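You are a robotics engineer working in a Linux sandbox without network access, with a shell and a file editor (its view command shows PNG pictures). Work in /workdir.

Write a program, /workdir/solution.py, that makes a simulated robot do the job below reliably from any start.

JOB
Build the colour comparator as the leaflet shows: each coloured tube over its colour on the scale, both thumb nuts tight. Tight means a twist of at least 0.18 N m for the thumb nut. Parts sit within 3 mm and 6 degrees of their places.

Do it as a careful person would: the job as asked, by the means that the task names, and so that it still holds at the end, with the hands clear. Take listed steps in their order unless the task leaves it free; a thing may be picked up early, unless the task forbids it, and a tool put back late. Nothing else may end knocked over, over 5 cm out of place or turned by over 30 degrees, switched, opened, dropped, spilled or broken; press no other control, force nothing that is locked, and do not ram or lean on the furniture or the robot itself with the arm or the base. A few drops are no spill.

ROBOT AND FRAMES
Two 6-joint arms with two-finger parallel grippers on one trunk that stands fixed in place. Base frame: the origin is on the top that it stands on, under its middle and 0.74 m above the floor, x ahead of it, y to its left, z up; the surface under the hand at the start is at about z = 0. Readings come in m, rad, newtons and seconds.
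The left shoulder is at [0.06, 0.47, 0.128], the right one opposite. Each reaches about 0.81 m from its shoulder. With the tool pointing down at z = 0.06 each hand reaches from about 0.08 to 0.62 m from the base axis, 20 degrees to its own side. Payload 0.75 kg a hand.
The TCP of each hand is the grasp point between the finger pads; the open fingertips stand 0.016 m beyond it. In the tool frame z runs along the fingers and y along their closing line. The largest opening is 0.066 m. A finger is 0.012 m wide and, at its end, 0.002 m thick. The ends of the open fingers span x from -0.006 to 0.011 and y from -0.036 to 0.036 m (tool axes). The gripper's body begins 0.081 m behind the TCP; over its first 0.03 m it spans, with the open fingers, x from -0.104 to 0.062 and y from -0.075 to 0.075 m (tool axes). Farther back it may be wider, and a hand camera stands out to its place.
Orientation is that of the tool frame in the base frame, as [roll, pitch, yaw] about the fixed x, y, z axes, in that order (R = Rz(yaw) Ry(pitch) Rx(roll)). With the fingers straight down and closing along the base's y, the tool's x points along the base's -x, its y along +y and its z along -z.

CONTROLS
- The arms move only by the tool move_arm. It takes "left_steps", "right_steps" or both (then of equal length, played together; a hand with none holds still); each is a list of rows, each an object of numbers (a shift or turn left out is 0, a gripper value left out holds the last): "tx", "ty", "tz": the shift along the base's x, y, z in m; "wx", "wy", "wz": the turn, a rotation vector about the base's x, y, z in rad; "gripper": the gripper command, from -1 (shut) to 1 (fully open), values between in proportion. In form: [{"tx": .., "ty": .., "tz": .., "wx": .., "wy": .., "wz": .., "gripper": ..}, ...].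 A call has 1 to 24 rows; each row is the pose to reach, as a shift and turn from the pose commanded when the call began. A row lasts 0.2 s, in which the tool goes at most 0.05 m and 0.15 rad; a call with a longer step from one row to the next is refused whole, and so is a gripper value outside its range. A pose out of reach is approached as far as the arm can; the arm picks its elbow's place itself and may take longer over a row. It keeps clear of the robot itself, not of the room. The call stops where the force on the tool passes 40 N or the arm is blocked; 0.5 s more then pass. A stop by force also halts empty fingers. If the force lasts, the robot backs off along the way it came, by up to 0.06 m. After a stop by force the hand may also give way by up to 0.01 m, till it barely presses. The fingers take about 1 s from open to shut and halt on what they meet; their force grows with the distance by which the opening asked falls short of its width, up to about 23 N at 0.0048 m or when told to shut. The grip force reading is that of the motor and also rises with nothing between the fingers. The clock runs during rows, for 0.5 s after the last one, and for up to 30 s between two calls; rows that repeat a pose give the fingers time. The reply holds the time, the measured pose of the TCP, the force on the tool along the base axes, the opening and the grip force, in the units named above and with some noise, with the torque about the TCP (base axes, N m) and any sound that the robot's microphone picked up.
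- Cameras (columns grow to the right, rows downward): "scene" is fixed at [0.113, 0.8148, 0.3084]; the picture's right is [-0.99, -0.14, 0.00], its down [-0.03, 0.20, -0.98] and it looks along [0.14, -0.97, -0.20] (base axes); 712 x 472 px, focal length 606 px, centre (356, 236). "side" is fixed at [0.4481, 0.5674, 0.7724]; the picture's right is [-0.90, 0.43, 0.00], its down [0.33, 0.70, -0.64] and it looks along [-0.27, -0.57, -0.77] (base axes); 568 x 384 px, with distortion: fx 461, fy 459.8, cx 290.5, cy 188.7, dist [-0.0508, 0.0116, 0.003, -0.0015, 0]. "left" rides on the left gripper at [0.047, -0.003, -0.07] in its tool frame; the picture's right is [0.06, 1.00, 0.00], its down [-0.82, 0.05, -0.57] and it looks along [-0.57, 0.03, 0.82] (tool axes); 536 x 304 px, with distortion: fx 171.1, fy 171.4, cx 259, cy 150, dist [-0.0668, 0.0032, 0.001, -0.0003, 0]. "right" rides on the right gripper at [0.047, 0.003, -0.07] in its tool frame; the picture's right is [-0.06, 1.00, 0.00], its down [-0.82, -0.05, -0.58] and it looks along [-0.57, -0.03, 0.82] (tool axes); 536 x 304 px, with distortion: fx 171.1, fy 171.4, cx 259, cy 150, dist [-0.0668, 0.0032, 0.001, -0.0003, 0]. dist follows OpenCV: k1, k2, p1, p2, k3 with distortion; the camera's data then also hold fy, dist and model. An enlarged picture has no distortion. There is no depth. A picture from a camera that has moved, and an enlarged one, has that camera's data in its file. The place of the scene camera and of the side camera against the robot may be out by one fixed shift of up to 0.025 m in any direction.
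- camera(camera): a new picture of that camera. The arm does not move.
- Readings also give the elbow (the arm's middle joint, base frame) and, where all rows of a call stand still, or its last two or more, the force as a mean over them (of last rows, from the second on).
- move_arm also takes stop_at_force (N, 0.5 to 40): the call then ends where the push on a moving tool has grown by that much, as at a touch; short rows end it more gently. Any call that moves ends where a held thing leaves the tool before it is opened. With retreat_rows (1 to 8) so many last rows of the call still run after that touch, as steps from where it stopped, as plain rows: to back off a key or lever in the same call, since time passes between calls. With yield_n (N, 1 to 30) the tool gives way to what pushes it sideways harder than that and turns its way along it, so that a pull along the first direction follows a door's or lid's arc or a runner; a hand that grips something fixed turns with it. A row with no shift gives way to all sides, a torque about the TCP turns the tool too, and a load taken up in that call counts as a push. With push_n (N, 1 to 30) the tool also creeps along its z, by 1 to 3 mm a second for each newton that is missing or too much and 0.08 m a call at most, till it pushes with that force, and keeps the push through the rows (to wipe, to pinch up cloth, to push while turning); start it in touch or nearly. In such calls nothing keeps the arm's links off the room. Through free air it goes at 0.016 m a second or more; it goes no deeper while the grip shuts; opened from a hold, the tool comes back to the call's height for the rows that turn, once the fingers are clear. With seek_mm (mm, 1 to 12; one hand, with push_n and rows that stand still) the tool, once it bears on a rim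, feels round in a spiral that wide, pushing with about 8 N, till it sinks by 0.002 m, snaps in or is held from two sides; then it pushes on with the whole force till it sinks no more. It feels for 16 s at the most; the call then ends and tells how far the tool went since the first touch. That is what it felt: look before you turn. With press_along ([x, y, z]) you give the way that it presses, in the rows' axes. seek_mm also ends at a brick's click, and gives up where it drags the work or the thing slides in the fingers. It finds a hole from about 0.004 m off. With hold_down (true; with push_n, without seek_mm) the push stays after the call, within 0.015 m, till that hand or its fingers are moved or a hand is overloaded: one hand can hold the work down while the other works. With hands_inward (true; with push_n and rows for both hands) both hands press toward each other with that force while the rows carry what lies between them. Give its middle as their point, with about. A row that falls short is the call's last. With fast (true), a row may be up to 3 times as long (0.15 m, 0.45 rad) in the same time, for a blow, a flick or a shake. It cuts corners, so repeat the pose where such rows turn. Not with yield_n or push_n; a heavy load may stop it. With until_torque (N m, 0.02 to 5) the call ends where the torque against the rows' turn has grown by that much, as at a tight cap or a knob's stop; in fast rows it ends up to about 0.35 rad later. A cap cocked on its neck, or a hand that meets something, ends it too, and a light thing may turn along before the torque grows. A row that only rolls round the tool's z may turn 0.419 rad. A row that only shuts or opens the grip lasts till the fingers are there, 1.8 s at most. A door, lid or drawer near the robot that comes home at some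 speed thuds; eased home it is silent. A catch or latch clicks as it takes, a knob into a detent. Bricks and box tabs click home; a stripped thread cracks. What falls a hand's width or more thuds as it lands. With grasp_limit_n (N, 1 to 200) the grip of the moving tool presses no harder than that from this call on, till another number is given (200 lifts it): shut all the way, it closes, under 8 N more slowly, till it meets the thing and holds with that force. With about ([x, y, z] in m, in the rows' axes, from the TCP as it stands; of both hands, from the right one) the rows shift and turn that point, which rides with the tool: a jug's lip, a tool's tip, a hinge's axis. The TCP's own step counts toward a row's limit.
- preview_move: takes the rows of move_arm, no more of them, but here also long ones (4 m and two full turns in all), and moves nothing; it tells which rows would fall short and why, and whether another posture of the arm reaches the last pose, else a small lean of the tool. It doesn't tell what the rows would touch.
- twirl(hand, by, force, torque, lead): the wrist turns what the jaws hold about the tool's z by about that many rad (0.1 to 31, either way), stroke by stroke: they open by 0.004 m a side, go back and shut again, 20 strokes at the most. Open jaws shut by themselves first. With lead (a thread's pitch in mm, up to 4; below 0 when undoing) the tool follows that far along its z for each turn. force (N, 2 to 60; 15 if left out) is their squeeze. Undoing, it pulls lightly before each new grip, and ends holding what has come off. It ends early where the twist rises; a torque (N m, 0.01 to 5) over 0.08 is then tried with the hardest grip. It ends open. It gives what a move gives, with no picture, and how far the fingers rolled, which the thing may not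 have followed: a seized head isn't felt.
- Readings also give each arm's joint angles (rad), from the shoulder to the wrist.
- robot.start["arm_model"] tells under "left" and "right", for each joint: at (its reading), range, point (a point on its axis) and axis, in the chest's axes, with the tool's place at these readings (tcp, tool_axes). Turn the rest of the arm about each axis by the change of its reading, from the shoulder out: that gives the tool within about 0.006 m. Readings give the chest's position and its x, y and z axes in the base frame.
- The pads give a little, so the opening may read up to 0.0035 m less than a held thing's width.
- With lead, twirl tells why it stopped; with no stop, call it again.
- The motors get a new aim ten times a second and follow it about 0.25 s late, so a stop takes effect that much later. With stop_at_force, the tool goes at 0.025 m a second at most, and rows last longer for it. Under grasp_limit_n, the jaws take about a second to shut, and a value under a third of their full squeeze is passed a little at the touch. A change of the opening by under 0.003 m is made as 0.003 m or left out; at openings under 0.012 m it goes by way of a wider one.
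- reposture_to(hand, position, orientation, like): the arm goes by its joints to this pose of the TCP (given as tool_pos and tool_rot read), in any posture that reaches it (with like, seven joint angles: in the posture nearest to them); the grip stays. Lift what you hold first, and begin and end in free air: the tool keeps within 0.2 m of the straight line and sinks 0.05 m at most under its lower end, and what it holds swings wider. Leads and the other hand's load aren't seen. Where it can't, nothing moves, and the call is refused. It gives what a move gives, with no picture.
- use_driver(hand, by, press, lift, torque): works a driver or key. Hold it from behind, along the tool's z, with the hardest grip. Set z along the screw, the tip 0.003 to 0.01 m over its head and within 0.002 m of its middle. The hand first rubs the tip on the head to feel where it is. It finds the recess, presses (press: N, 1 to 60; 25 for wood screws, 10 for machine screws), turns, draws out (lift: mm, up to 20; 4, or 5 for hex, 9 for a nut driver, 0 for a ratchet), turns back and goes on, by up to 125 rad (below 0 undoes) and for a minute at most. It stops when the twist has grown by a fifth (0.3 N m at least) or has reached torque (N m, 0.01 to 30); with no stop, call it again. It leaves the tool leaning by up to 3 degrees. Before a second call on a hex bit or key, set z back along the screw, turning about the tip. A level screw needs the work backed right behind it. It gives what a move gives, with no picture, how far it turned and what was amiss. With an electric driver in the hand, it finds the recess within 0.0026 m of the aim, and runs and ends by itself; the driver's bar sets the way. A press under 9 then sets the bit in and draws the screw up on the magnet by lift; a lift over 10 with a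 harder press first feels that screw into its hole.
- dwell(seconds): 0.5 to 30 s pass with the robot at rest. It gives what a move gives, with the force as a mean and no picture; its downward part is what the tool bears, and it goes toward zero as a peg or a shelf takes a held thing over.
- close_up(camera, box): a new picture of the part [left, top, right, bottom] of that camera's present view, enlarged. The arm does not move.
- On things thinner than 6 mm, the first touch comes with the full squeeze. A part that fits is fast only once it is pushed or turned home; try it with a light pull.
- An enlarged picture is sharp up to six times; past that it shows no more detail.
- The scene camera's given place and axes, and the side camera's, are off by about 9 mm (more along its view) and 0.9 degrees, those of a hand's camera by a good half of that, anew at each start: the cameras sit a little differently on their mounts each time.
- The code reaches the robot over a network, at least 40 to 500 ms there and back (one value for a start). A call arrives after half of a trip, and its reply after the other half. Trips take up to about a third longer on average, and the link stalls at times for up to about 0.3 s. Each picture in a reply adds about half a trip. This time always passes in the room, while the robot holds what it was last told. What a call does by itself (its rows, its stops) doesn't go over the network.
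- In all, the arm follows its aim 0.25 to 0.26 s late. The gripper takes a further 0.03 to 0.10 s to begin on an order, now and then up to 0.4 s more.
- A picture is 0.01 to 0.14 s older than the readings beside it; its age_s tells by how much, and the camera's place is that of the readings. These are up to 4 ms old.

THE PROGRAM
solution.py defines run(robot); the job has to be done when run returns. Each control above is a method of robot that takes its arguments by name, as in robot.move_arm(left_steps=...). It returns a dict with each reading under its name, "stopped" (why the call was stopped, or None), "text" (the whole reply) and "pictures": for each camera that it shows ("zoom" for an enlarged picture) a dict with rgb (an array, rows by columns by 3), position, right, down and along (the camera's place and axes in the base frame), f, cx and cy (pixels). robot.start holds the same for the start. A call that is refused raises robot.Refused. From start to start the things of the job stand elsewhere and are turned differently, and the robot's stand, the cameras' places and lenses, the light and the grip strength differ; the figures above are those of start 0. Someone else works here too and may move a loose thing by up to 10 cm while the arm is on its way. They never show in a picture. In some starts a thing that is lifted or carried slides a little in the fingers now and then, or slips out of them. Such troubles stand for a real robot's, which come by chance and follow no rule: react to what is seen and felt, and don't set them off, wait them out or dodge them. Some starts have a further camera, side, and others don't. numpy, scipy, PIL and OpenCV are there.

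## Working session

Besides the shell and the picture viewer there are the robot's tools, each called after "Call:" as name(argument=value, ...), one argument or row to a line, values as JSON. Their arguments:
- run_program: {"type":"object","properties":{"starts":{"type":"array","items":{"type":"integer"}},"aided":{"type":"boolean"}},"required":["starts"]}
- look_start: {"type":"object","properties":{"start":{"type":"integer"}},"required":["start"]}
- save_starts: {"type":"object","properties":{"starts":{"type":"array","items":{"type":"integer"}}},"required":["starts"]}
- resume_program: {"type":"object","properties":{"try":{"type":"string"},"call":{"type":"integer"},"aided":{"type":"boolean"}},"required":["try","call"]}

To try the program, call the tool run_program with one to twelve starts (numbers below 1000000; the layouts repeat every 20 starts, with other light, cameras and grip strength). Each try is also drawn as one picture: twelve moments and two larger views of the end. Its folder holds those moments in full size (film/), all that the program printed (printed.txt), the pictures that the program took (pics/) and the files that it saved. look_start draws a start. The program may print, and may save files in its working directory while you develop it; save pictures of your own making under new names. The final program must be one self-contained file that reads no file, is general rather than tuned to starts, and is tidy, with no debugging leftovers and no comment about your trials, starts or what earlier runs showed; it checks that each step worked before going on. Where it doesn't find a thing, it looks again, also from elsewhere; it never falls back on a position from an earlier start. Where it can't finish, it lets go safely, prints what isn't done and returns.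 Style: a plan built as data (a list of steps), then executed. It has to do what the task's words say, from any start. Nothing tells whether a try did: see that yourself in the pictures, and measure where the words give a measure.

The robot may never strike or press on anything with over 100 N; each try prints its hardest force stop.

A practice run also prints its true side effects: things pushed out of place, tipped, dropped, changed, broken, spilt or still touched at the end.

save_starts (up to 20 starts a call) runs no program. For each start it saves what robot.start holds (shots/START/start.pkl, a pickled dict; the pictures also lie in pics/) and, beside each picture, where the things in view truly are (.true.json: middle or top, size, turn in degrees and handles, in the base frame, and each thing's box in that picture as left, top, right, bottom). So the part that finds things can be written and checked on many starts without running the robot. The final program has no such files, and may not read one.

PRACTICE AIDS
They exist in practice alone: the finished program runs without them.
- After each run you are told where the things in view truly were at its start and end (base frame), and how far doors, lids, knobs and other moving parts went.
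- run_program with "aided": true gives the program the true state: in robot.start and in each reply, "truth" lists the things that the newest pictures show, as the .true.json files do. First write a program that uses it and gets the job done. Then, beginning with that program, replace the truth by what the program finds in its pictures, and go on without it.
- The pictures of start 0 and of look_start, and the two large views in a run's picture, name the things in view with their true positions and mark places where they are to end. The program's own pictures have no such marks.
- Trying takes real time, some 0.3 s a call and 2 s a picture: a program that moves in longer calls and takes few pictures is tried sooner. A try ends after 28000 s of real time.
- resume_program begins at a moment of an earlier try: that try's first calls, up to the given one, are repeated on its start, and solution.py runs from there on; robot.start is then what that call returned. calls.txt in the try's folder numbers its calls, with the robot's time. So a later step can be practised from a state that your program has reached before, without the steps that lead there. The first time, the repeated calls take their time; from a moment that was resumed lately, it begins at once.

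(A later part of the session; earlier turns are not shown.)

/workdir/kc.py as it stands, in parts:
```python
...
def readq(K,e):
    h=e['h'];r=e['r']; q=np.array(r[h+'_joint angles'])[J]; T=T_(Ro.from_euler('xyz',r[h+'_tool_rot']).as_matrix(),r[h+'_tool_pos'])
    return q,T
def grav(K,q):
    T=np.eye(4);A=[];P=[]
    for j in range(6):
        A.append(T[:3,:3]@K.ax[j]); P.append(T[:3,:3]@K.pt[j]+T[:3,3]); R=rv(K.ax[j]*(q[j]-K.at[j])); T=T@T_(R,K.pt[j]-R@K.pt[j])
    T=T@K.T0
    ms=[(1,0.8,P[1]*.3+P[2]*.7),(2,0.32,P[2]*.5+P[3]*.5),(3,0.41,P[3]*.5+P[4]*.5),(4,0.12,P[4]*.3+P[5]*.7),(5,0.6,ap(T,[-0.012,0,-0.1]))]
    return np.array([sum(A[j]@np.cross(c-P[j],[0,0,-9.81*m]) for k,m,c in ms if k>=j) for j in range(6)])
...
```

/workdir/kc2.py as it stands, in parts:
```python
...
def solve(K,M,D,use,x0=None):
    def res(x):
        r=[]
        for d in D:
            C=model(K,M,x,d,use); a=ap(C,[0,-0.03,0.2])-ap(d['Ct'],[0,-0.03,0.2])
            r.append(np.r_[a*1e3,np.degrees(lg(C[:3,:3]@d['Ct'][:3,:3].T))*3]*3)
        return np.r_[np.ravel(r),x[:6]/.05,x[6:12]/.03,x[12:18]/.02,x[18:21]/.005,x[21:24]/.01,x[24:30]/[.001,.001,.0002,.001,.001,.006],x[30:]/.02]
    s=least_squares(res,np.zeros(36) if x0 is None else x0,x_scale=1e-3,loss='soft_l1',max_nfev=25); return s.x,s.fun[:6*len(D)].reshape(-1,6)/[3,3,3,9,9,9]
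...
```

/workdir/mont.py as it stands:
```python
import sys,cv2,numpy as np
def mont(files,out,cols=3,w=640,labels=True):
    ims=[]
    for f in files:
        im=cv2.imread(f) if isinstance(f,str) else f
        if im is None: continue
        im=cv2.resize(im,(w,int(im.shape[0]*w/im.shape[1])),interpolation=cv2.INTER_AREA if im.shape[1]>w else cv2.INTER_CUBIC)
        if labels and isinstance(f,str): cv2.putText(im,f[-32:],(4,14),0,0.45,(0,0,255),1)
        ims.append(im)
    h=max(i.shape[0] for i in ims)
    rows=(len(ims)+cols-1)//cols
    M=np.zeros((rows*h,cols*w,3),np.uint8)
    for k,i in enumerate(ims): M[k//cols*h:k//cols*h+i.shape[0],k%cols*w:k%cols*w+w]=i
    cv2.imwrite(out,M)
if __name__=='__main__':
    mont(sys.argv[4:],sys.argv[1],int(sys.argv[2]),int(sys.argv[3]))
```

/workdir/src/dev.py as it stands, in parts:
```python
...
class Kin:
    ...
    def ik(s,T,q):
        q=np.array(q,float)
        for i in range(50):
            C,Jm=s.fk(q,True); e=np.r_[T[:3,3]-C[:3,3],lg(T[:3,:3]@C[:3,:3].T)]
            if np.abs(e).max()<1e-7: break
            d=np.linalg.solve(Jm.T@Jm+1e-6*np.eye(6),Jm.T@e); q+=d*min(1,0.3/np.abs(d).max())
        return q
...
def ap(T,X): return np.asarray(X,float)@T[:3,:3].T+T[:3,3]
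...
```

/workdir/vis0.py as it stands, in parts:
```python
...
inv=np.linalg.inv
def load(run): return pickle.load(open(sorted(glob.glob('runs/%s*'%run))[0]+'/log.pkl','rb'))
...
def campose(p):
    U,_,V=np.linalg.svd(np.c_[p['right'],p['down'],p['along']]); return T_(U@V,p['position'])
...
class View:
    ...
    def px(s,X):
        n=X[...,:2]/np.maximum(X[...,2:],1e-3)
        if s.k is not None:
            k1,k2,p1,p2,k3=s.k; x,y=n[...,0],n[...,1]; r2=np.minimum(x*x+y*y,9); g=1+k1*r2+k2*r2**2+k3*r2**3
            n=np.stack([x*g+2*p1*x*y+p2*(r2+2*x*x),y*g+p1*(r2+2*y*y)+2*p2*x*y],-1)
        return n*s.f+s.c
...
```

View /workdir/v/a.png

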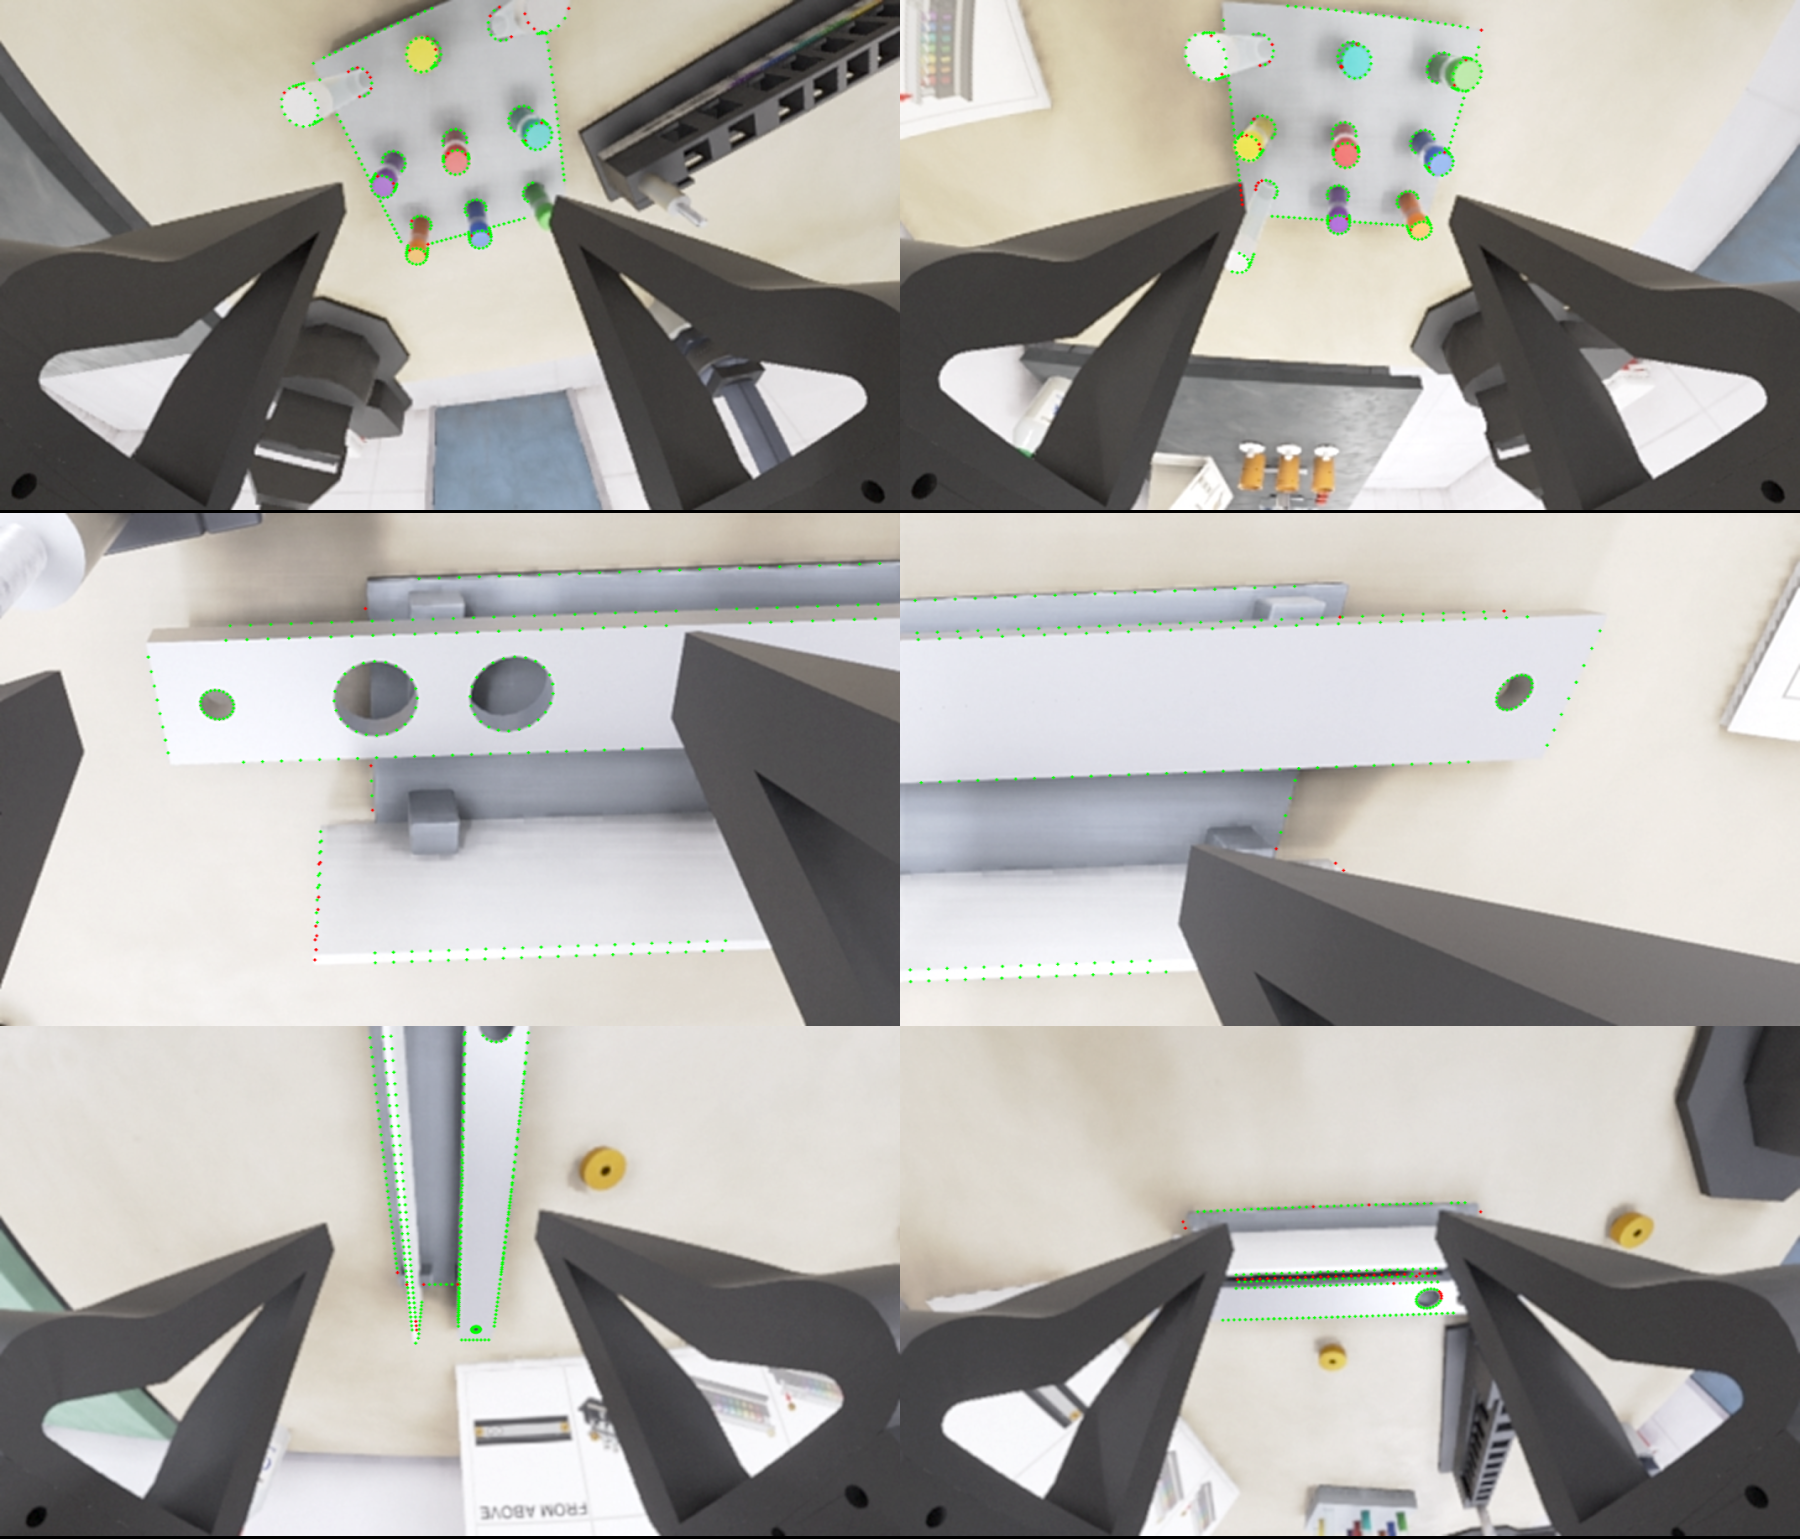

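```bash
cd /workdir; cat > t.py <<'E'
from kc import *
L=load('005'); ims=[]
for name,ax in(('S0',0),('S2',1),('S4',0)):
    e=[e for e in L['log'] if e.get('name')==name][0]; v=View(e['pic']); K=Kin(L['model']['right'],np.array([0,0,.128])); e=dict(e,h='right'); q,T=readq(K,e)
    a=np.arange(-160,161,.5); z=np.arange(-280,41,.5); A,Z=np.meshgrid(a,z); X=np.zeros(A.shape+(3,)); X[...,ax]=A; X[...,2]=Z
    u=v.px(ap(inv(campose(v.p))@T,X/1e3)).astype(np.float32)
    im=cv2.remap((255*(v.img[:,:,::-1]/255)**.55).astype(np.uint8),u,None,cv2.INTER_CUBIC)
    for i in range(-160,161,20):
        cv2.putText(im,str(i),((i+160)*2-12,10),0,.35,(0,0,255))
        for j in range(-280,41,20): cv2.drawMarker(im,((i+160)*2,(j+280)*2),(0,0,255),0,5); cv2.putText(im,str(j),(0,(j+280)*2),0,.35,(0,0,255))
    ims.append(im)
cv2.imwrite('v/a.png',np.hstack(ims))
E
python3 t.py
```

```text
(no output)
```

View /workdir/v/a.png

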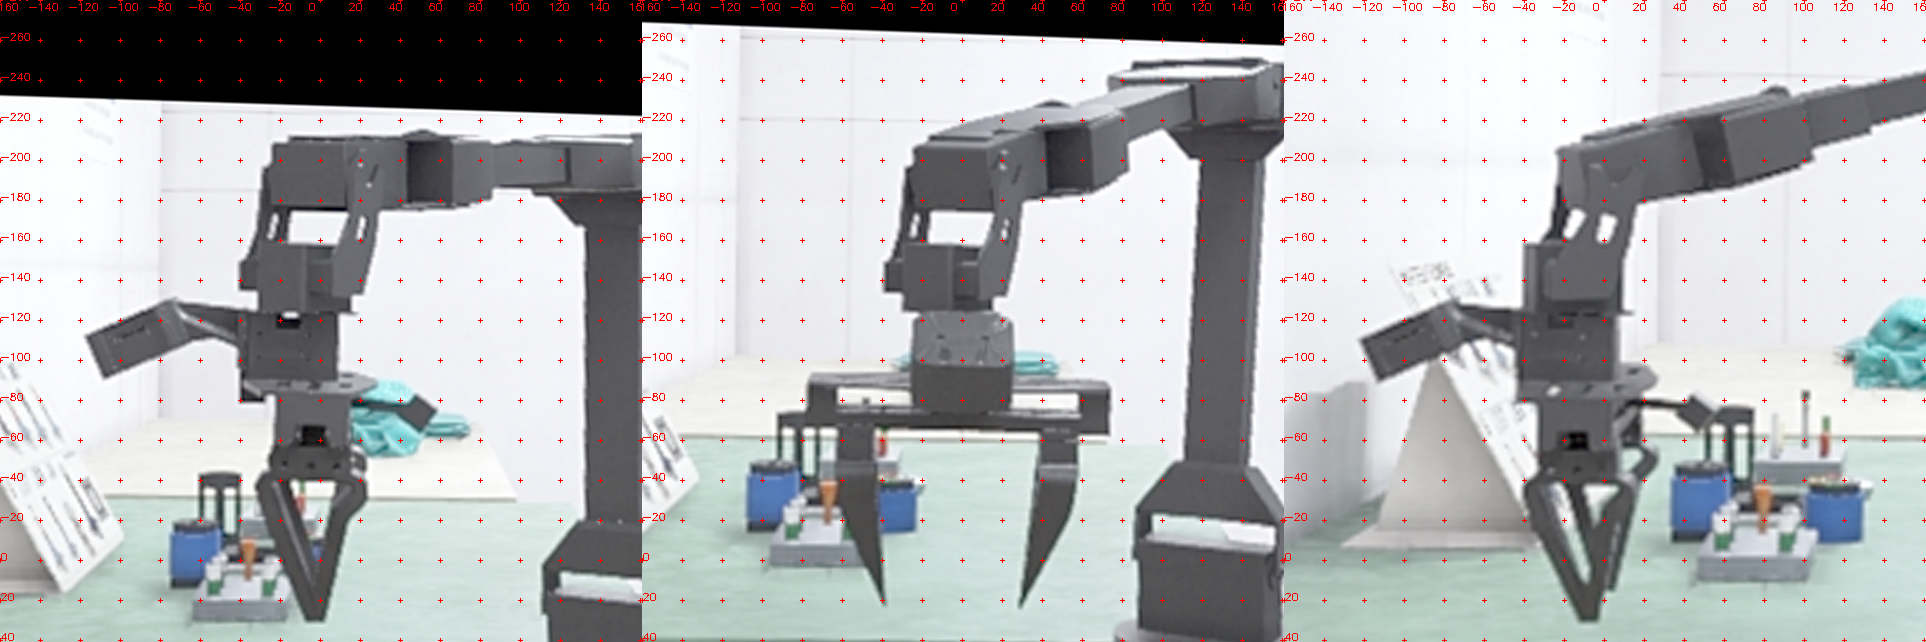

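```bash
cd /workdir; cat > t.py <<'E'
from kc import *
for run in('008_start16','008_start1'):
  L=load(run)
  for h in('left','right'):
    K=Kin(L['model'][h],np.array([0,0,.128])); R=[];qp=None;dd=[]
    for e in L['log']:
        if e['h']!=h or e['kind']=='pic': continue
        q,T=readq(K,e); q2=K.ik(T,q); qc=K.ik(e['cmd'],q); dd.append(q2-q)
        if qp is not None and e['kind']=='move' and np.abs(qc-qp).max()>0.002: R.append((qc-qp,(q2-qc)*1e3,grav(K,q),e['n']))
        qp=qc
    print(run,h,'fk-vs-read',np.mean(dd,0)*1e3,np.std(dd,0)*1e3)
    for j in range(6):
        S=[r for r in R if abs(r[0][j])>0.04]; A=np.array([[1,np.sign(r[0][j]),r[2][j]] for r in S]); y=np.array([r[1][j] for r in S])
        if j in(1,2): A[:,0]=0
        c=np.linalg.solve(A.T@A+np.diag([1e-6,0,1e-3]),A.T@y); print('   j',j,len(S),c,'res',np.std(y-A@c).round(1),'max',np.abs(y-A@c).max().round(1))
E
python3 t.py
```

```text
008_start16 left fk-vs-read [ 0.12 -0.02 -0.05 -0.02  0.02 -0.01] [0.71 0.88 1.13 0.88 1.1  1.02]
   j 0 31 [ 1.2  -1.78  0.  ] res 3.0 max 8.8
   j 1 31 [  0.   -11.16   2.44] res 3.2 max 7.1
   j 2 34 [ 0.   -8.87  2.07] res 4.5 max 8.9
   j 3 19 [ 0.68 -1.46 15.59] res 2.2 max 5.0
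   j 4 31 [-0.12 -3.2  12.62] res 3.2 max 7.8
   j 5 32 [  0.79  -5.06 -11.88] res 3.8 max 10.3
008_start16 right fk-vs-read [ 0.09  0.22 -0.33 -0.18  0.22  0.24] [0.71 0.78 1.22 0.87 1.18 1.11]
   j 0 21 [ 1.08 -1.63  0.  ] res 1.9 max 4.2
   j 1 26 [  0.   -11.82   2.66] res 4.1 max 11.5
   j 2 35 [ 0.   -6.88  2.44] res 7.4 max 23.1
   j 3 13 [ -1.55  -3.27 -19.23] res 2.8 max 6.0
   j 4 27 [ 0.72 -3.42 -3.23] res 5.6 max 12.4
   j 5 33 [  1.92  -4.9  -30.39] res 3.7 max 8.0
008_start1 left fk-vs-read [ 0.02  0.09  0.27 -0.23  0.26  0.21] [0.75 2.19 4.07 0.83 2.34 1.37]
   j 0 28 [-2.1   0.35  0.  ] res 10.9 max 41.7
   j 1 30 [  0.   -16.35   2.01] res 11.1 max 46.8
   j 2 35 [  0.   -13.09   4.95] res 21.9 max 101.4
   j 3 16 [  1.91  -3.38 -13.24] res 8.3 max 27.9
   j 4 30 [ -6.65  -9.7  -16.16] res 14.7 max 45.3
   j 5 30 [ -3.57  -3.03 -53.88] res 14.4 max 66.3
008_start1 right fk-vs-read [ 0.21  0.06  0.34  0.1  -0.1   0.29] [0.73 0.85 1.33 0.86 1.39 1.12]
   j 0 25 [-0.49 -1.82  0.  ] res 3.4 max 8.1
   j 1 24 [  0.   -14.36   2.4 ] res 4.8 max 10.3
   j 2 30 [  0.   -10.62   3.22] res 7.2 max 22.3
   j 3 19 [-0.93 -4.04  4.62] res 2.7 max 5.3
   j 4 28 [-4.24 -5.17 23.48] res 4.1 max 11.1
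   j 5 32 [-0.2  -4.02 65.98] res 3.6 max 9.4
```

```bash
cd /workdir && ls && ls src runs && wc -l src/*.py *.py && cat src/dev.py
```

```text
an2.py
ba0.py
ba1.pkl
ba1.py
ba2.py
ba3.py
ba4.py
fit_008_start1.pkl
fit_008_start16.pkl
grid.py
kc.py
kc2.py
lay.py
mont.py
o1.txt
o2.txt
pics
runs
shots
solution.py
src
start0
t.py
v
vis0.py
runs:
002_start1
003_start9
004_start9
005_start4
006_start4
007_start4
008_start1
008_start16

src:
dev.py
e1.py
e2.py
e3.py
e4.py
   99 src/dev.py
   12 src/e1.py
   16 src/e2.py
   27 src/e3.py
   27 src/e4.py
   13 an2.py
   27 ba0.py
   34 ba1.py
   24 ba2.py
   50 ba3.py
   39 ba4.py
   13 grid.py
   37 kc.py
   29 kc2.py
   11 lay.py
   16 mont.py
  126 solution.py
   15 t.py
  123 vis0.py
  738 total
import numpy as np, cv2, pickle, time
from scipy.spatial.transform import Rotation as Ro
def rv(v): return Ro.from_rotvec(v).as_matrix()
def lg(R): return Ro.from_matrix(R).as_rotvec()
def T_(R,p):
    T=np.eye(4); T[:3,:3]=R; T[:3,3]=p; return T
DOWN=np.diag([-1.,1,-1])
def tool(p,yaw=0,tilt=0):
    return T_(rv([0,0,yaw])@rv([0,-tilt,0])@DOWN,p)
J=[0,1,3,4,5,6]
class Kin:
    def __init__(s,m,chest):
        s.at=np.array(m['at'])[J]; s.pt=np.array(m['point'])[J]+chest; s.ax=np.array(m['axis'])[J]
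        s.ax/=np.linalg.norm(s.ax,axis=1)[:,None]
        U,_,V=np.linalg.svd(np.array(m['tool_axes']).T); s.T0=T_(U@V,np.array(m['tcp'])+chest)
        s.rng=np.array(m['range'])[J]
    def fk(s,q,jac=False):
        T=np.eye(4); A=[];P=[]
        for j in range(6):
            A.append(T[:3,:3]@s.ax[j]); P.append(T[:3,:3]@s.pt[j]+T[:3,3])
            R=rv(s.ax[j]*(q[j]-s.at[j])); T=T@T_(R,s.pt[j]-R@s.pt[j])
        T=T@s.T0
        if not jac: return T
        A=np.array(A);P=np.array(P)
        return T,np.vstack([np.cross(A,T[:3,3]-P).T,A.T])
    def ik(s,T,q):
        q=np.array(q,float)
        for i in range(50):
            C,Jm=s.fk(q,True); e=np.r_[T[:3,3]-C[:3,3],lg(T[:3,:3]@C[:3,:3].T)]
            if np.abs(e).max()<1e-7: break
            d=np.linalg.solve(Jm.T@Jm+1e-6*np.eye(6),Jm.T@e); q+=d*min(1,0.3/np.abs(d).max())
        return q
class Dev:
    def __init__(s,robot):
        s.r=robot; s.last=robot.start; s.log=[]; s.cmd={}; s.kin={}
        for h in('left','right'):
            s.kin[h]=Kin(robot.start['arm_model'][h],np.array([0,0,0.128])); s.cmd[h]=T_(DOWN,s.pose(h)[:3,3])
        s.model=robot.start['arm_model']
    def pose(s,h): return T_(Ro.from_euler('xyz',s.last[h+'_tool_rot']).as_matrix(),s.last[h+'_tool_pos'])
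    def q(s,h): return np.array(s.last[h+'_joint angles'])[J]
    def rec(s,kind,h,r,**k):
        s.log.append(dict(kind=kind,h=h,cmd=s.cmd[h].copy(),r={a:b for a,b in r.items() if a!='pictures'},**k))
    def rows(s,h,Ts,grip=None,tag=None,**kw):
        C=s.cmd[h]; rows=[]
        for T in Ts:
            d=T[:3,3]-C[:3,3]; w=lg(T[:3,:3]@C[:3,:3].T)
            row=dict(zip(('tx','ty','tz','wx','wy','wz'),map(float,np.r_[d,w])))
            if grip is not None: row['gripper']=grip
            rows.append(row)
        r=s.r.move_arm(**{h+'_steps':rows},**kw); s.last=r; s.cmd[h]=Ts[-1].copy(); s.rec('move',h,r,tag=tag,n=len(Ts))
        if r['stopped']: print('stopped',r['stopped'])
        return r
    def go(s,h,T,step=0.04,rstep=0.12,hold=0,**kw):
        C=s.cmd[h]; d=T[:3,3]-C[:3,3]; w=lg(T[:3,:3]@C[:3,:3].T)
        n=int(max(1,np.ceil(np.linalg.norm(d)/step),np.ceil(np.linalg.norm(w)/rstep)))
        Ts=[T_(rv(w*i/n)@C[:3,:3],C[:3,3]+d*i/n) for i in range(1,n+1)]+[T]*hold
        for i in range(0,len(Ts),24): r=s.rows(h,Ts[i:i+24],**kw)
        return r
    def pic(s,cam,box=None,name=None,h=None):
        r=s.r.camera(camera=cam) if box is None else s.r.close_up(camera=cam,box=[float(b) for b in box])
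        p=list(r['pictures'].values())[0]
        h=h or (cam if cam in s.cmd else 'left')
        s.rec('pic',h,s.last,cam=cam,name=name,pic=p,truth=r.get('truth'))
        if name: cv2.imwrite(name+'.png',p['rgb'][:,:,::-1])
        return p
    def save(s): pickle.dump(dict(log=s.log,model=s.model,truth=s.r.start.get('truth')),open('log.pkl','wb'))
def truth(robot,name):
    return [t for t in robot.start['truth'] if t['name']==name]
def proj(p,X):
    X=np.atleast_2d(X)-p['position']; z=X@p['along']; x=X@p['right']/z; y=X@p['down']/z
    if 'dist' in p:
        k1,k2,p1,p2,k3=p['dist']; r2=x*x+y*y; g=1+k1*r2+k2*r2**2+k3*r2**3
        x,y=x*g+2*p1*x*y+p2*(r2+2*x*x),y*g+p1*(r2+2*y*y)+2*p2*x*y
    return np.c_[p['f']*x+p['cx'],p.get('fy',p['f'])*y+p['cy']]
def zbox(p,X,z):
    u=proj(p,X)[0]; H,W=p['rgb'].shape[:2]; w,h=W/z/2,H/z/2
    u=np.clip(u,[w,h],[W-w,H-h]); return [u[0]-w,u[1]-h,u[0]+w,u[1]+h]
def frame(t):
    return T_(rv([0,0,np.radians(t['yaw'])]),[t['centre'][0],t['centre'][1],0])
def ap(T,X): return np.asarray(X,float)@T[:3,:3].T+T[:3,3]
def arm_ik(K,T,h):
    S=K.pt[1]; w=T[:3,3]-0.1997*T[:3,2]-S; sg=-1 if h=='left' else 1
    az=np.arctan2(w[1],w[0]); r=np.hypot(w[0],w[1]); D=np.hypot(r,w[2])
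    if D>0.598 or D<0.15: return None
    best=None
    for q6 in(-2,0,2):
        q=K.ik(T,[sg*az,0.3,1.0,0,1.5,q6]); q[5]=(q[5]+np.pi)%(2*np.pi)-np.pi
        if np.abs(K.fk(q)-T).max()<1e-4 and (q>K.rng[:,0]+.05).all() and (q<K.rng[:,1]-.05).all() and q[4]>0.35 and abs(q[3])<1.6: return q
def goq(d,h,q1,**kw):
    K=d.kin[h]; q0=K.ik(d.cmd[h],d.q(h)); n=1
    while True:
        Ts=[K.fk(q0+(q1-q0)*i/n) for i in range(n+1)]
        if all(np.linalg.norm(a[:3,3]-b[:3,3])<0.045 and np.linalg.norm(lg(a[:3,:3]@b[:3,:3].T))<0.14 for a,b in zip(Ts,Ts[1:])): break
        n+=1
    Ts=Ts[1:]
    for i in range(0,len(Ts),24): r=d.rows(h,Ts[i:i+24],**kw)
    return r
def home(d,h,p):
    r=d.r.reposture_to(hand=h,position=list(p),orientation=[np.pi,0,np.pi]); d.last=r; d.cmd[h]=tool(p); d.rec('rep',h,r,tag='rep')
```

```bash
cd /workdir && cat vis0.py && cat ba4.py | head -120
```

```text
import sys; sys.path.insert(0,'src'); from dev import *
from scipy.optimize import least_squares
np.set_printoptions(precision=2,suppress=True,linewidth=200)
inv=np.linalg.inv
def load(run): return pickle.load(open(sorted(glob.glob('runs/%s*'%run))[0]+'/log.pkl','rb'))
import glob
def campose(p):
    U,_,V=np.linalg.svd(np.c_[p['right'],p['down'],p['along']]); return T_(U@V,p['position'])
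def exp6(x): return T_(rv(x[3:]),x[:3])
class View:
    def __init__(s,p):
        s.p=p; s.img=p['rgb'].astype(np.float32); s.f=np.array([p['f'],p.get('fy',p['f'])]); s.c=np.array([p['cx'],p['cy']])-0.5; s.k=p.get('dist'); s.mask=None
        s.size=np.array(s.img.shape[1::-1])
    def px(s,X):
        n=X[...,:2]/np.maximum(X[...,2:],1e-3)
        if s.k is not None:
            k1,k2,p1,p2,k3=s.k; x,y=n[...,0],n[...,1]; r2=np.minimum(x*x+y*y,9); g=1+k1*r2+k2*r2**2+k3*r2**3
            n=np.stack([x*g+2*p1*x*y+p2*(r2+2*x*x),y*g+p1*(r2+2*y*y)+2*p2*x*y],-1)
        return n*s.f+s.c
    def peaks(s,u,n,reach):
        d=np.arange(-reach-1.5,reach+1.6,0.5); t=n[:,::-1]*[1,-1]
        prof=0
        for a in(-1.5,0,1.5):
            m=(u[:,None]+d[None,:,None]*n[:,None]+a*t[:,None]).astype(np.float32)
            prof=prof+cv2.remap(s.img,m,None,cv2.INTER_LINEAR,borderMode=cv2.BORDER_REPLICATE)/3
        g=np.linalg.norm(prof[:,3:]-prof[:,:-3],axis=2); lev=(prof[:,3:]+prof[:,:-3]).mean(2)/2
        d=(d[3:]+d[:-3])/2
        a,b,c=g[:,:-2],g[:,1:-1],g[:,2:]
        sc=np.where((b>a)&(b>=c)&(b>7),b/(lev[:,1:-1]+30),0)
        off=d[1:-1]+0.25*(a-c)/np.minimum(a-2*b+c,-1e-6)
        return off,sc
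class Shape:
    def __init__(s): s.L=[];s.C=[];s.S=[];s.boxes=[];s.cyls=[]
    def line(s,a,b,n=8):
        a=np.array(a,float)/1e3;b=np.array(b,float)/1e3; t=(np.arange(n)+.5)/n*.9+.05
        s.L.append((a+t[:,None]*(b-a),np.tile((b-a)/np.linalg.norm(b-a),(n,1))))
    def rect(s,x0,x1,y0,y1,z,nx=8,ny=8):
        for y in(y0,y1): s.line((x0,y,z),(x1,y,z),nx)
        for x in(x0,x1): s.line((x,y0,z),(x,y1,z),ny)
    def ring(s,x,y,z,r,n=24):
        a=np.arange(n)*2*np.pi/n; s.L.append((np.c_[x+r*np.cos(a),y+r*np.sin(a),z+0*a]/1e3,np.c_[-np.sin(a),np.cos(a),0*a]))
    def side(s,x,y,r,z0,z1,n=8,solid=True):
        s.S.append((x/1e3,y/1e3,r/1e3,z0/1e3,z1/1e3,n))
        if solid: s.cyls.append(np.array([x,y,r-.3,z0+.3,z1-.3])/1e3)
    def box(s,x0,x1,y0,y1,z0,z1): s.boxes.append(np.array([[x0+.3,y0+.3,z0+.3],[x1-.3,y1-.3,z1-.3]])/1e3)
    def pts(s,eye):
        P=[l[0] for l in s.L];D=[l[1] for l in s.L]
        for x,y,r,z0,z1,n in s.S:
            v=eye[:2]-[x,y]; a=np.arctan2(v[1],v[0]); b=np.arccos(min(1,r/np.linalg.norm(v)))
            for g in(a-b,a+b):
                P.append(np.c_[np.full(n,x+r*np.cos(g)),np.full(n,y+r*np.sin(g)),z0+(z1-z0)*(np.arange(n)+.5)/n]); D.append(np.tile([0,0,1.],(n,1)))
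        return np.vstack(P),np.vstack(D)
    def hidden(s,X,eye):
        d=eye-X; d=np.where(np.abs(d)<1e-9,1e-9,d); H=np.zeros(len(X),bool)
        for lo,hi in s.boxes:
            a=(lo-X)/d;b=(hi-X)/d; t0=np.minimum(a,b).max(1);t1=np.maximum(a,b).min(1); H|=(t1>np.maximum(t0,0))&(t0<1)
        for x,y,r,z0,z1 in s.cyls:
            o=X[:,:2]-[x,y]; A=(d[:,:2]**2).sum(1);B=(o*d[:,:2]).sum(1);Q=B*B-A*((o*o).sum(1)-r*r); q=np.sqrt(np.maximum(Q,0))
            a=(z0-X[:,2])/d[:,2];b=(z1-X[:,2])/d[:,2]
            t0=np.maximum((-B-q)/A,np.minimum(a,b));t1=np.minimum((-B+q)/A,np.maximum(a,b)); H|=(Q>0)&(t1>np.maximum(t0,0))&(t0<1)
        return H
def match(v,sh,T,reach,hide=None):
    eye=inv(T)[:3,3]; X,D=sh.pts(eye); Xc=ap(T,X); u=v.px(Xc); t=v.px(ap(T,X+D*1e-4))-u; t/=np.linalg.norm(t,axis=1)[:,None]+1e-12
    ok=(Xc[:,2]>0.02)&(u>3).all(1)&(u<v.size-4).all(1)&~sh.hidden(X,eye)&(np.linalg.norm(Xc[:,:2],axis=1)<2.6*Xc[:,2])
    if hide is not None: ok&=~hide(Xc)
    i=np.nonzero(ok)[0]
    if len(i)==0: return i,np.zeros((0,2)),np.zeros((0,2)),np.zeros(0),u[i]
    n=t[i,::-1]*[1,-1]; off,sc=v.peaks(u[i],n,reach)
    k=(np.minimum(sc,0.5)**0.5*np.exp(-0.5*(off/(0.7*reach))**2)).argmax(1); r=np.arange(len(i)); w=np.minimum(sc[r,k]/0.15,1)
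    return i,u[i]+n*np.where(w>0,off[r,k],0)[:,None],n,w,u[i]
def resid(v,sh,T,m):
    i,tgt,n,w,_=m; X,_=sh.pts(inv(T)[:3,3]); return ((v.px(ap(T,X[i]))-tgt)*n).sum(1)
def fit(views,sh,T,reaches=(12,8,5,3,2),hide=None,sig=(0.02,0.1)):
    T0=T
    for reach in reaches:
        for rep in range(2):
            M=[match(v,sh,T,reach*max(1,v.f[0]/400),hide) for v in views]; w=np.concatenate([m[3] for m in M])
            zs=np.concatenate([np.full(len(m[0]),max(1,v.f[0]/400)) for v,m in zip(views,M)])
            F=lambda T:np.concatenate([resid(v,sh,T,m) for v,m in zip(views,M)])/zs
            for it in range(3):
                r=F(T); Jm=np.stack([(F(exp6(e*1e-5)@T)-r)/1e-5 for e in np.eye(6)],1); W=w/(1+(r/(0.25*reach))**2)
                D=T@inv(T0); pr=np.repeat(np.array(sig)**-2.,3)
                x=-np.linalg.solve(Jm.T*W@Jm+np.diag(pr),Jm.T@(W*r)+pr*np.r_[D[:3,3],lg(D[:3,:3])]); T=exp6(x)@T
    return T,((np.abs(r)<0.7)&(w>0)).sum(),len(r)
def draw(v,sh,T,k=2,hide=None,gamma=0.7):
    im=cv2.resize((255*(v.img[:,:,::-1]/255)**gamma).astype(np.uint8),None,fx=k,fy=k,interpolation=cv2.INTER_CUBIC)
    m=match(v,sh,T,3,hide)
    for u,t,w in zip(m[4],m[1],m[3]):
        cv2.circle(im,tuple(((u+.5)*k*16-8).astype(int)),20,(0,255,0) if w>0 and np.linalg.norm(u-t)<0.8 else (0,0,255),-1,cv2.LINE_AA,4)
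    return im
def finger_hide(v):
    dark=(v.img.mean(2)<75).astype(np.uint8); H,W=dark.shape
    poly=np.array([[0,160],[80,158],[196,112],[205,130],[150,304],[380,304],[314,128],[320,104],[430,145],[536,135],[536,304],[0,304]])
    m=np.zeros((H,W),np.uint8); cv2.fillPoly(m,[poly],1)
    def hide(X):
        u=np.clip(v.px(X).round().astype(int),0,v.size-1); return m[u[:,1],u[:,0]]>0
    return hide
def groups(run,cam='right'):
    G=[]
    for e in load(run)['log']:
        if e['kind']=='pic' and e['cam']==cam:
            if G and np.allclose(G[-1][0].p['position'],e['pic']['position'],atol=2e-3) and (cam=='scene' or 'dist' not in e['pic']): G[-1].append(View(e['pic']))
            else: G.append([View(e['pic'])])
            G[-1][-1].e=e
    return G
def bundle(items,mk,g,fixed=(),reaches=(3,2,1.5,1.5)):
    keys=[k for k in g if k not in fixed]
    for reach in reaches:
        sh=mk(g); dsh=[mk({**g,k:g[k]+0.01}) for k in keys]
        A=np.eye(len(keys))*0.05; b=np.zeros(len(keys)); keep=[]; tot=[]
        for it in items:
            views,T,hide=it; it[1]=T=fit(views,sh,T,(reach,),hide)[0]
            M=[match(v,sh,T,reach*max(1,v.f[0]/400),hide) for v in views]; w=np.concatenate([m[3] for m in M])
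            F=lambda T,sh=sh:np.concatenate([resid(v,sh,T,m) for v,m in zip(views,M)])
            r=F(T); W=w/(1+(r/(0.4*reach))**2)
            Jp=np.stack([(F(exp6(e*1e-5)@T)-r)/1e-5 for e in np.eye(6)],1); Jg=np.stack([(F(T,s2)-r)/0.01 for s2 in dsh],1)
            Hp=inv(Jp.T*W@Jp+np.eye(6)*100); Hc=Jg.T*W@Jp
            A+=Jg.T*W@Jg-Hc@Hp@Hc.T; b+=Jg.T@(W*r)-Hc@Hp@(Jp.T@(W*r)); tot.append(np.abs(r[w>0]))
        x=-np.linalg.solve(A,b); sd=np.sqrt(np.diag(inv(A)))
        for k,d in zip(keys,x): g[k]+=d
        print('median',np.median(np.concatenate(tot)))
    print({k:(round(float(g[k]),2),round(float(s),2)) for k,s in zip(keys,sd)})
    return g
from kc2 import *
from mont import mont
gr=dict(L=75,W=82,H=27,zf=1.5,px=50,py=60,rh=9,rc=8,zc=75,zc0=61,zl=123,rt=7.2)
def mkr(g):
    G=type('G',(),g); s=Shape(); s.rect(-G.L,G.L,-G.W,G.W,G.H,30,30); s.rect(-G.L,G.L,-G.W,G.W,G.zf,30,30); s.box(-G.L,G.L,-G.W,G.W,0,G.H)
    for a in(-1,1):
        for b in(-1,1): s.line((a*G.L,b*G.W,2),(a*G.L,b*G.W,G.H),6)
    for i in(-1,0,1):
        for j in(-1,0,1):
            x,y=i*G.px,j*G.py; top=G.zl if(j==1 and i) else G.zc; s.ring(x,y,G.H,G.rh,16); s.side(x,y,G.rc,top-14,top-1,5); s.ring(x,y,top-.7,G.rc-.3,16)
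            if top==G.zc: s.side(x,y,G.rt,G.H,50,6)
            s.cyls.append(np.array([x,y,7.5,G.H,top-1])/1e3)
    return s
ga=dict(L=147,W=15,z1=22,z0=14,xh=134,rh=3.5,x8=69,x9=99,rb=9.5,ys=48,hs=54,Ls=115,ts=1.5,Lr=100,y0=-20,y1=65,zr=4)
def mka(g):
    G=type('G',(),g); s=Shape(); s.rect(-G.L,G.L,-G.W,G.W,G.z1,60,8); s.rect(-G.L,G.L,-G.W,G.W,G.z0,60,8); s.box(-G.L,G.L,-G.W,G.W,G.z0,G.z1)
    for x,r in((-G.xh,G.rh),(G.xh,G.rh),(G.x8,G.rb),(G.x9,G.rb)): s.ring(x,0,G.z1,r,24)
    s.rect(-G.Ls,G.Ls,G.ys-G.ts,G.ys+G.ts,G.hs,50,1); s.box(-G.Ls,G.Ls,G.ys-G.ts,G.ys+G.ts,4,G.hs)
    for a in(-1,1):
        for b in(-1,1): s.line((a*G.Ls,G.ys+b*G.ts,4),(a*G.Ls,G.ys+b*G.ts,G.hs),10)
    s.rect(-G.Lr,G.Lr,G.y0,G.y1,G.zr,40,16)
    return s
if __name__=='__main__':
    items=[]
    for run in('008_start16','008_start1'):
        L,K,D=data(run,'left',0.78); M=inv(D[0]['T'])@D[0]['C']; x,r=solve(K,M,D,(1,0,0)); R=frame([t for t in L['truth'] if t['name']=='tube block'][0])
        for e in L['log']:
            if e.get('tag')=='R':
                q,T=readq(K,e); C=model(K,M,x,dict(q=K.ik(T,q),tau=grav(K,q),dr=0),(1,0,0)); v=View(e['pic']); hide=finger_hide(v)
                T,n,N=fit([v],mkr(gr),inv(C)@R,(5,3,2),hide); print(n*100//N,end=' ')
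                if n>0.6*N: items.append([[v],T,hide])
    gr=bundle(items,mkr,gr,fixed=('px','H'))
    ims=[draw(items[i][0][0],mkr(gr),items[i][1],2,items[i][2]) for i in(0,5)]
    A=frame(dict(yaw=180,centre=[0.38,-0.295])); items=[]
    for G in groups('007')[8:12]+groups('007')[5:6]:
        C=campose(G[0].p); hide=finger_hide(G[0]); T,n,N=ba2.multi(G,mka(ga),C,A,hide,16); T,n,N=fit(G,mka(ga),T,(3,2),hide); print(n,N); items.append([G,T,hide])
    ga=bundle(items,mka,ga,fixed=('L','z1'),reaches=(3,3,2,2,1.5))
    ims+=[draw(items[i][0][j],mka(ga),items[i][1],2,items[i][2]) for i,j in((0,1),(1,2),(2,0),(3,0))]
    mont(ims,'v/a.png',2,900)
```

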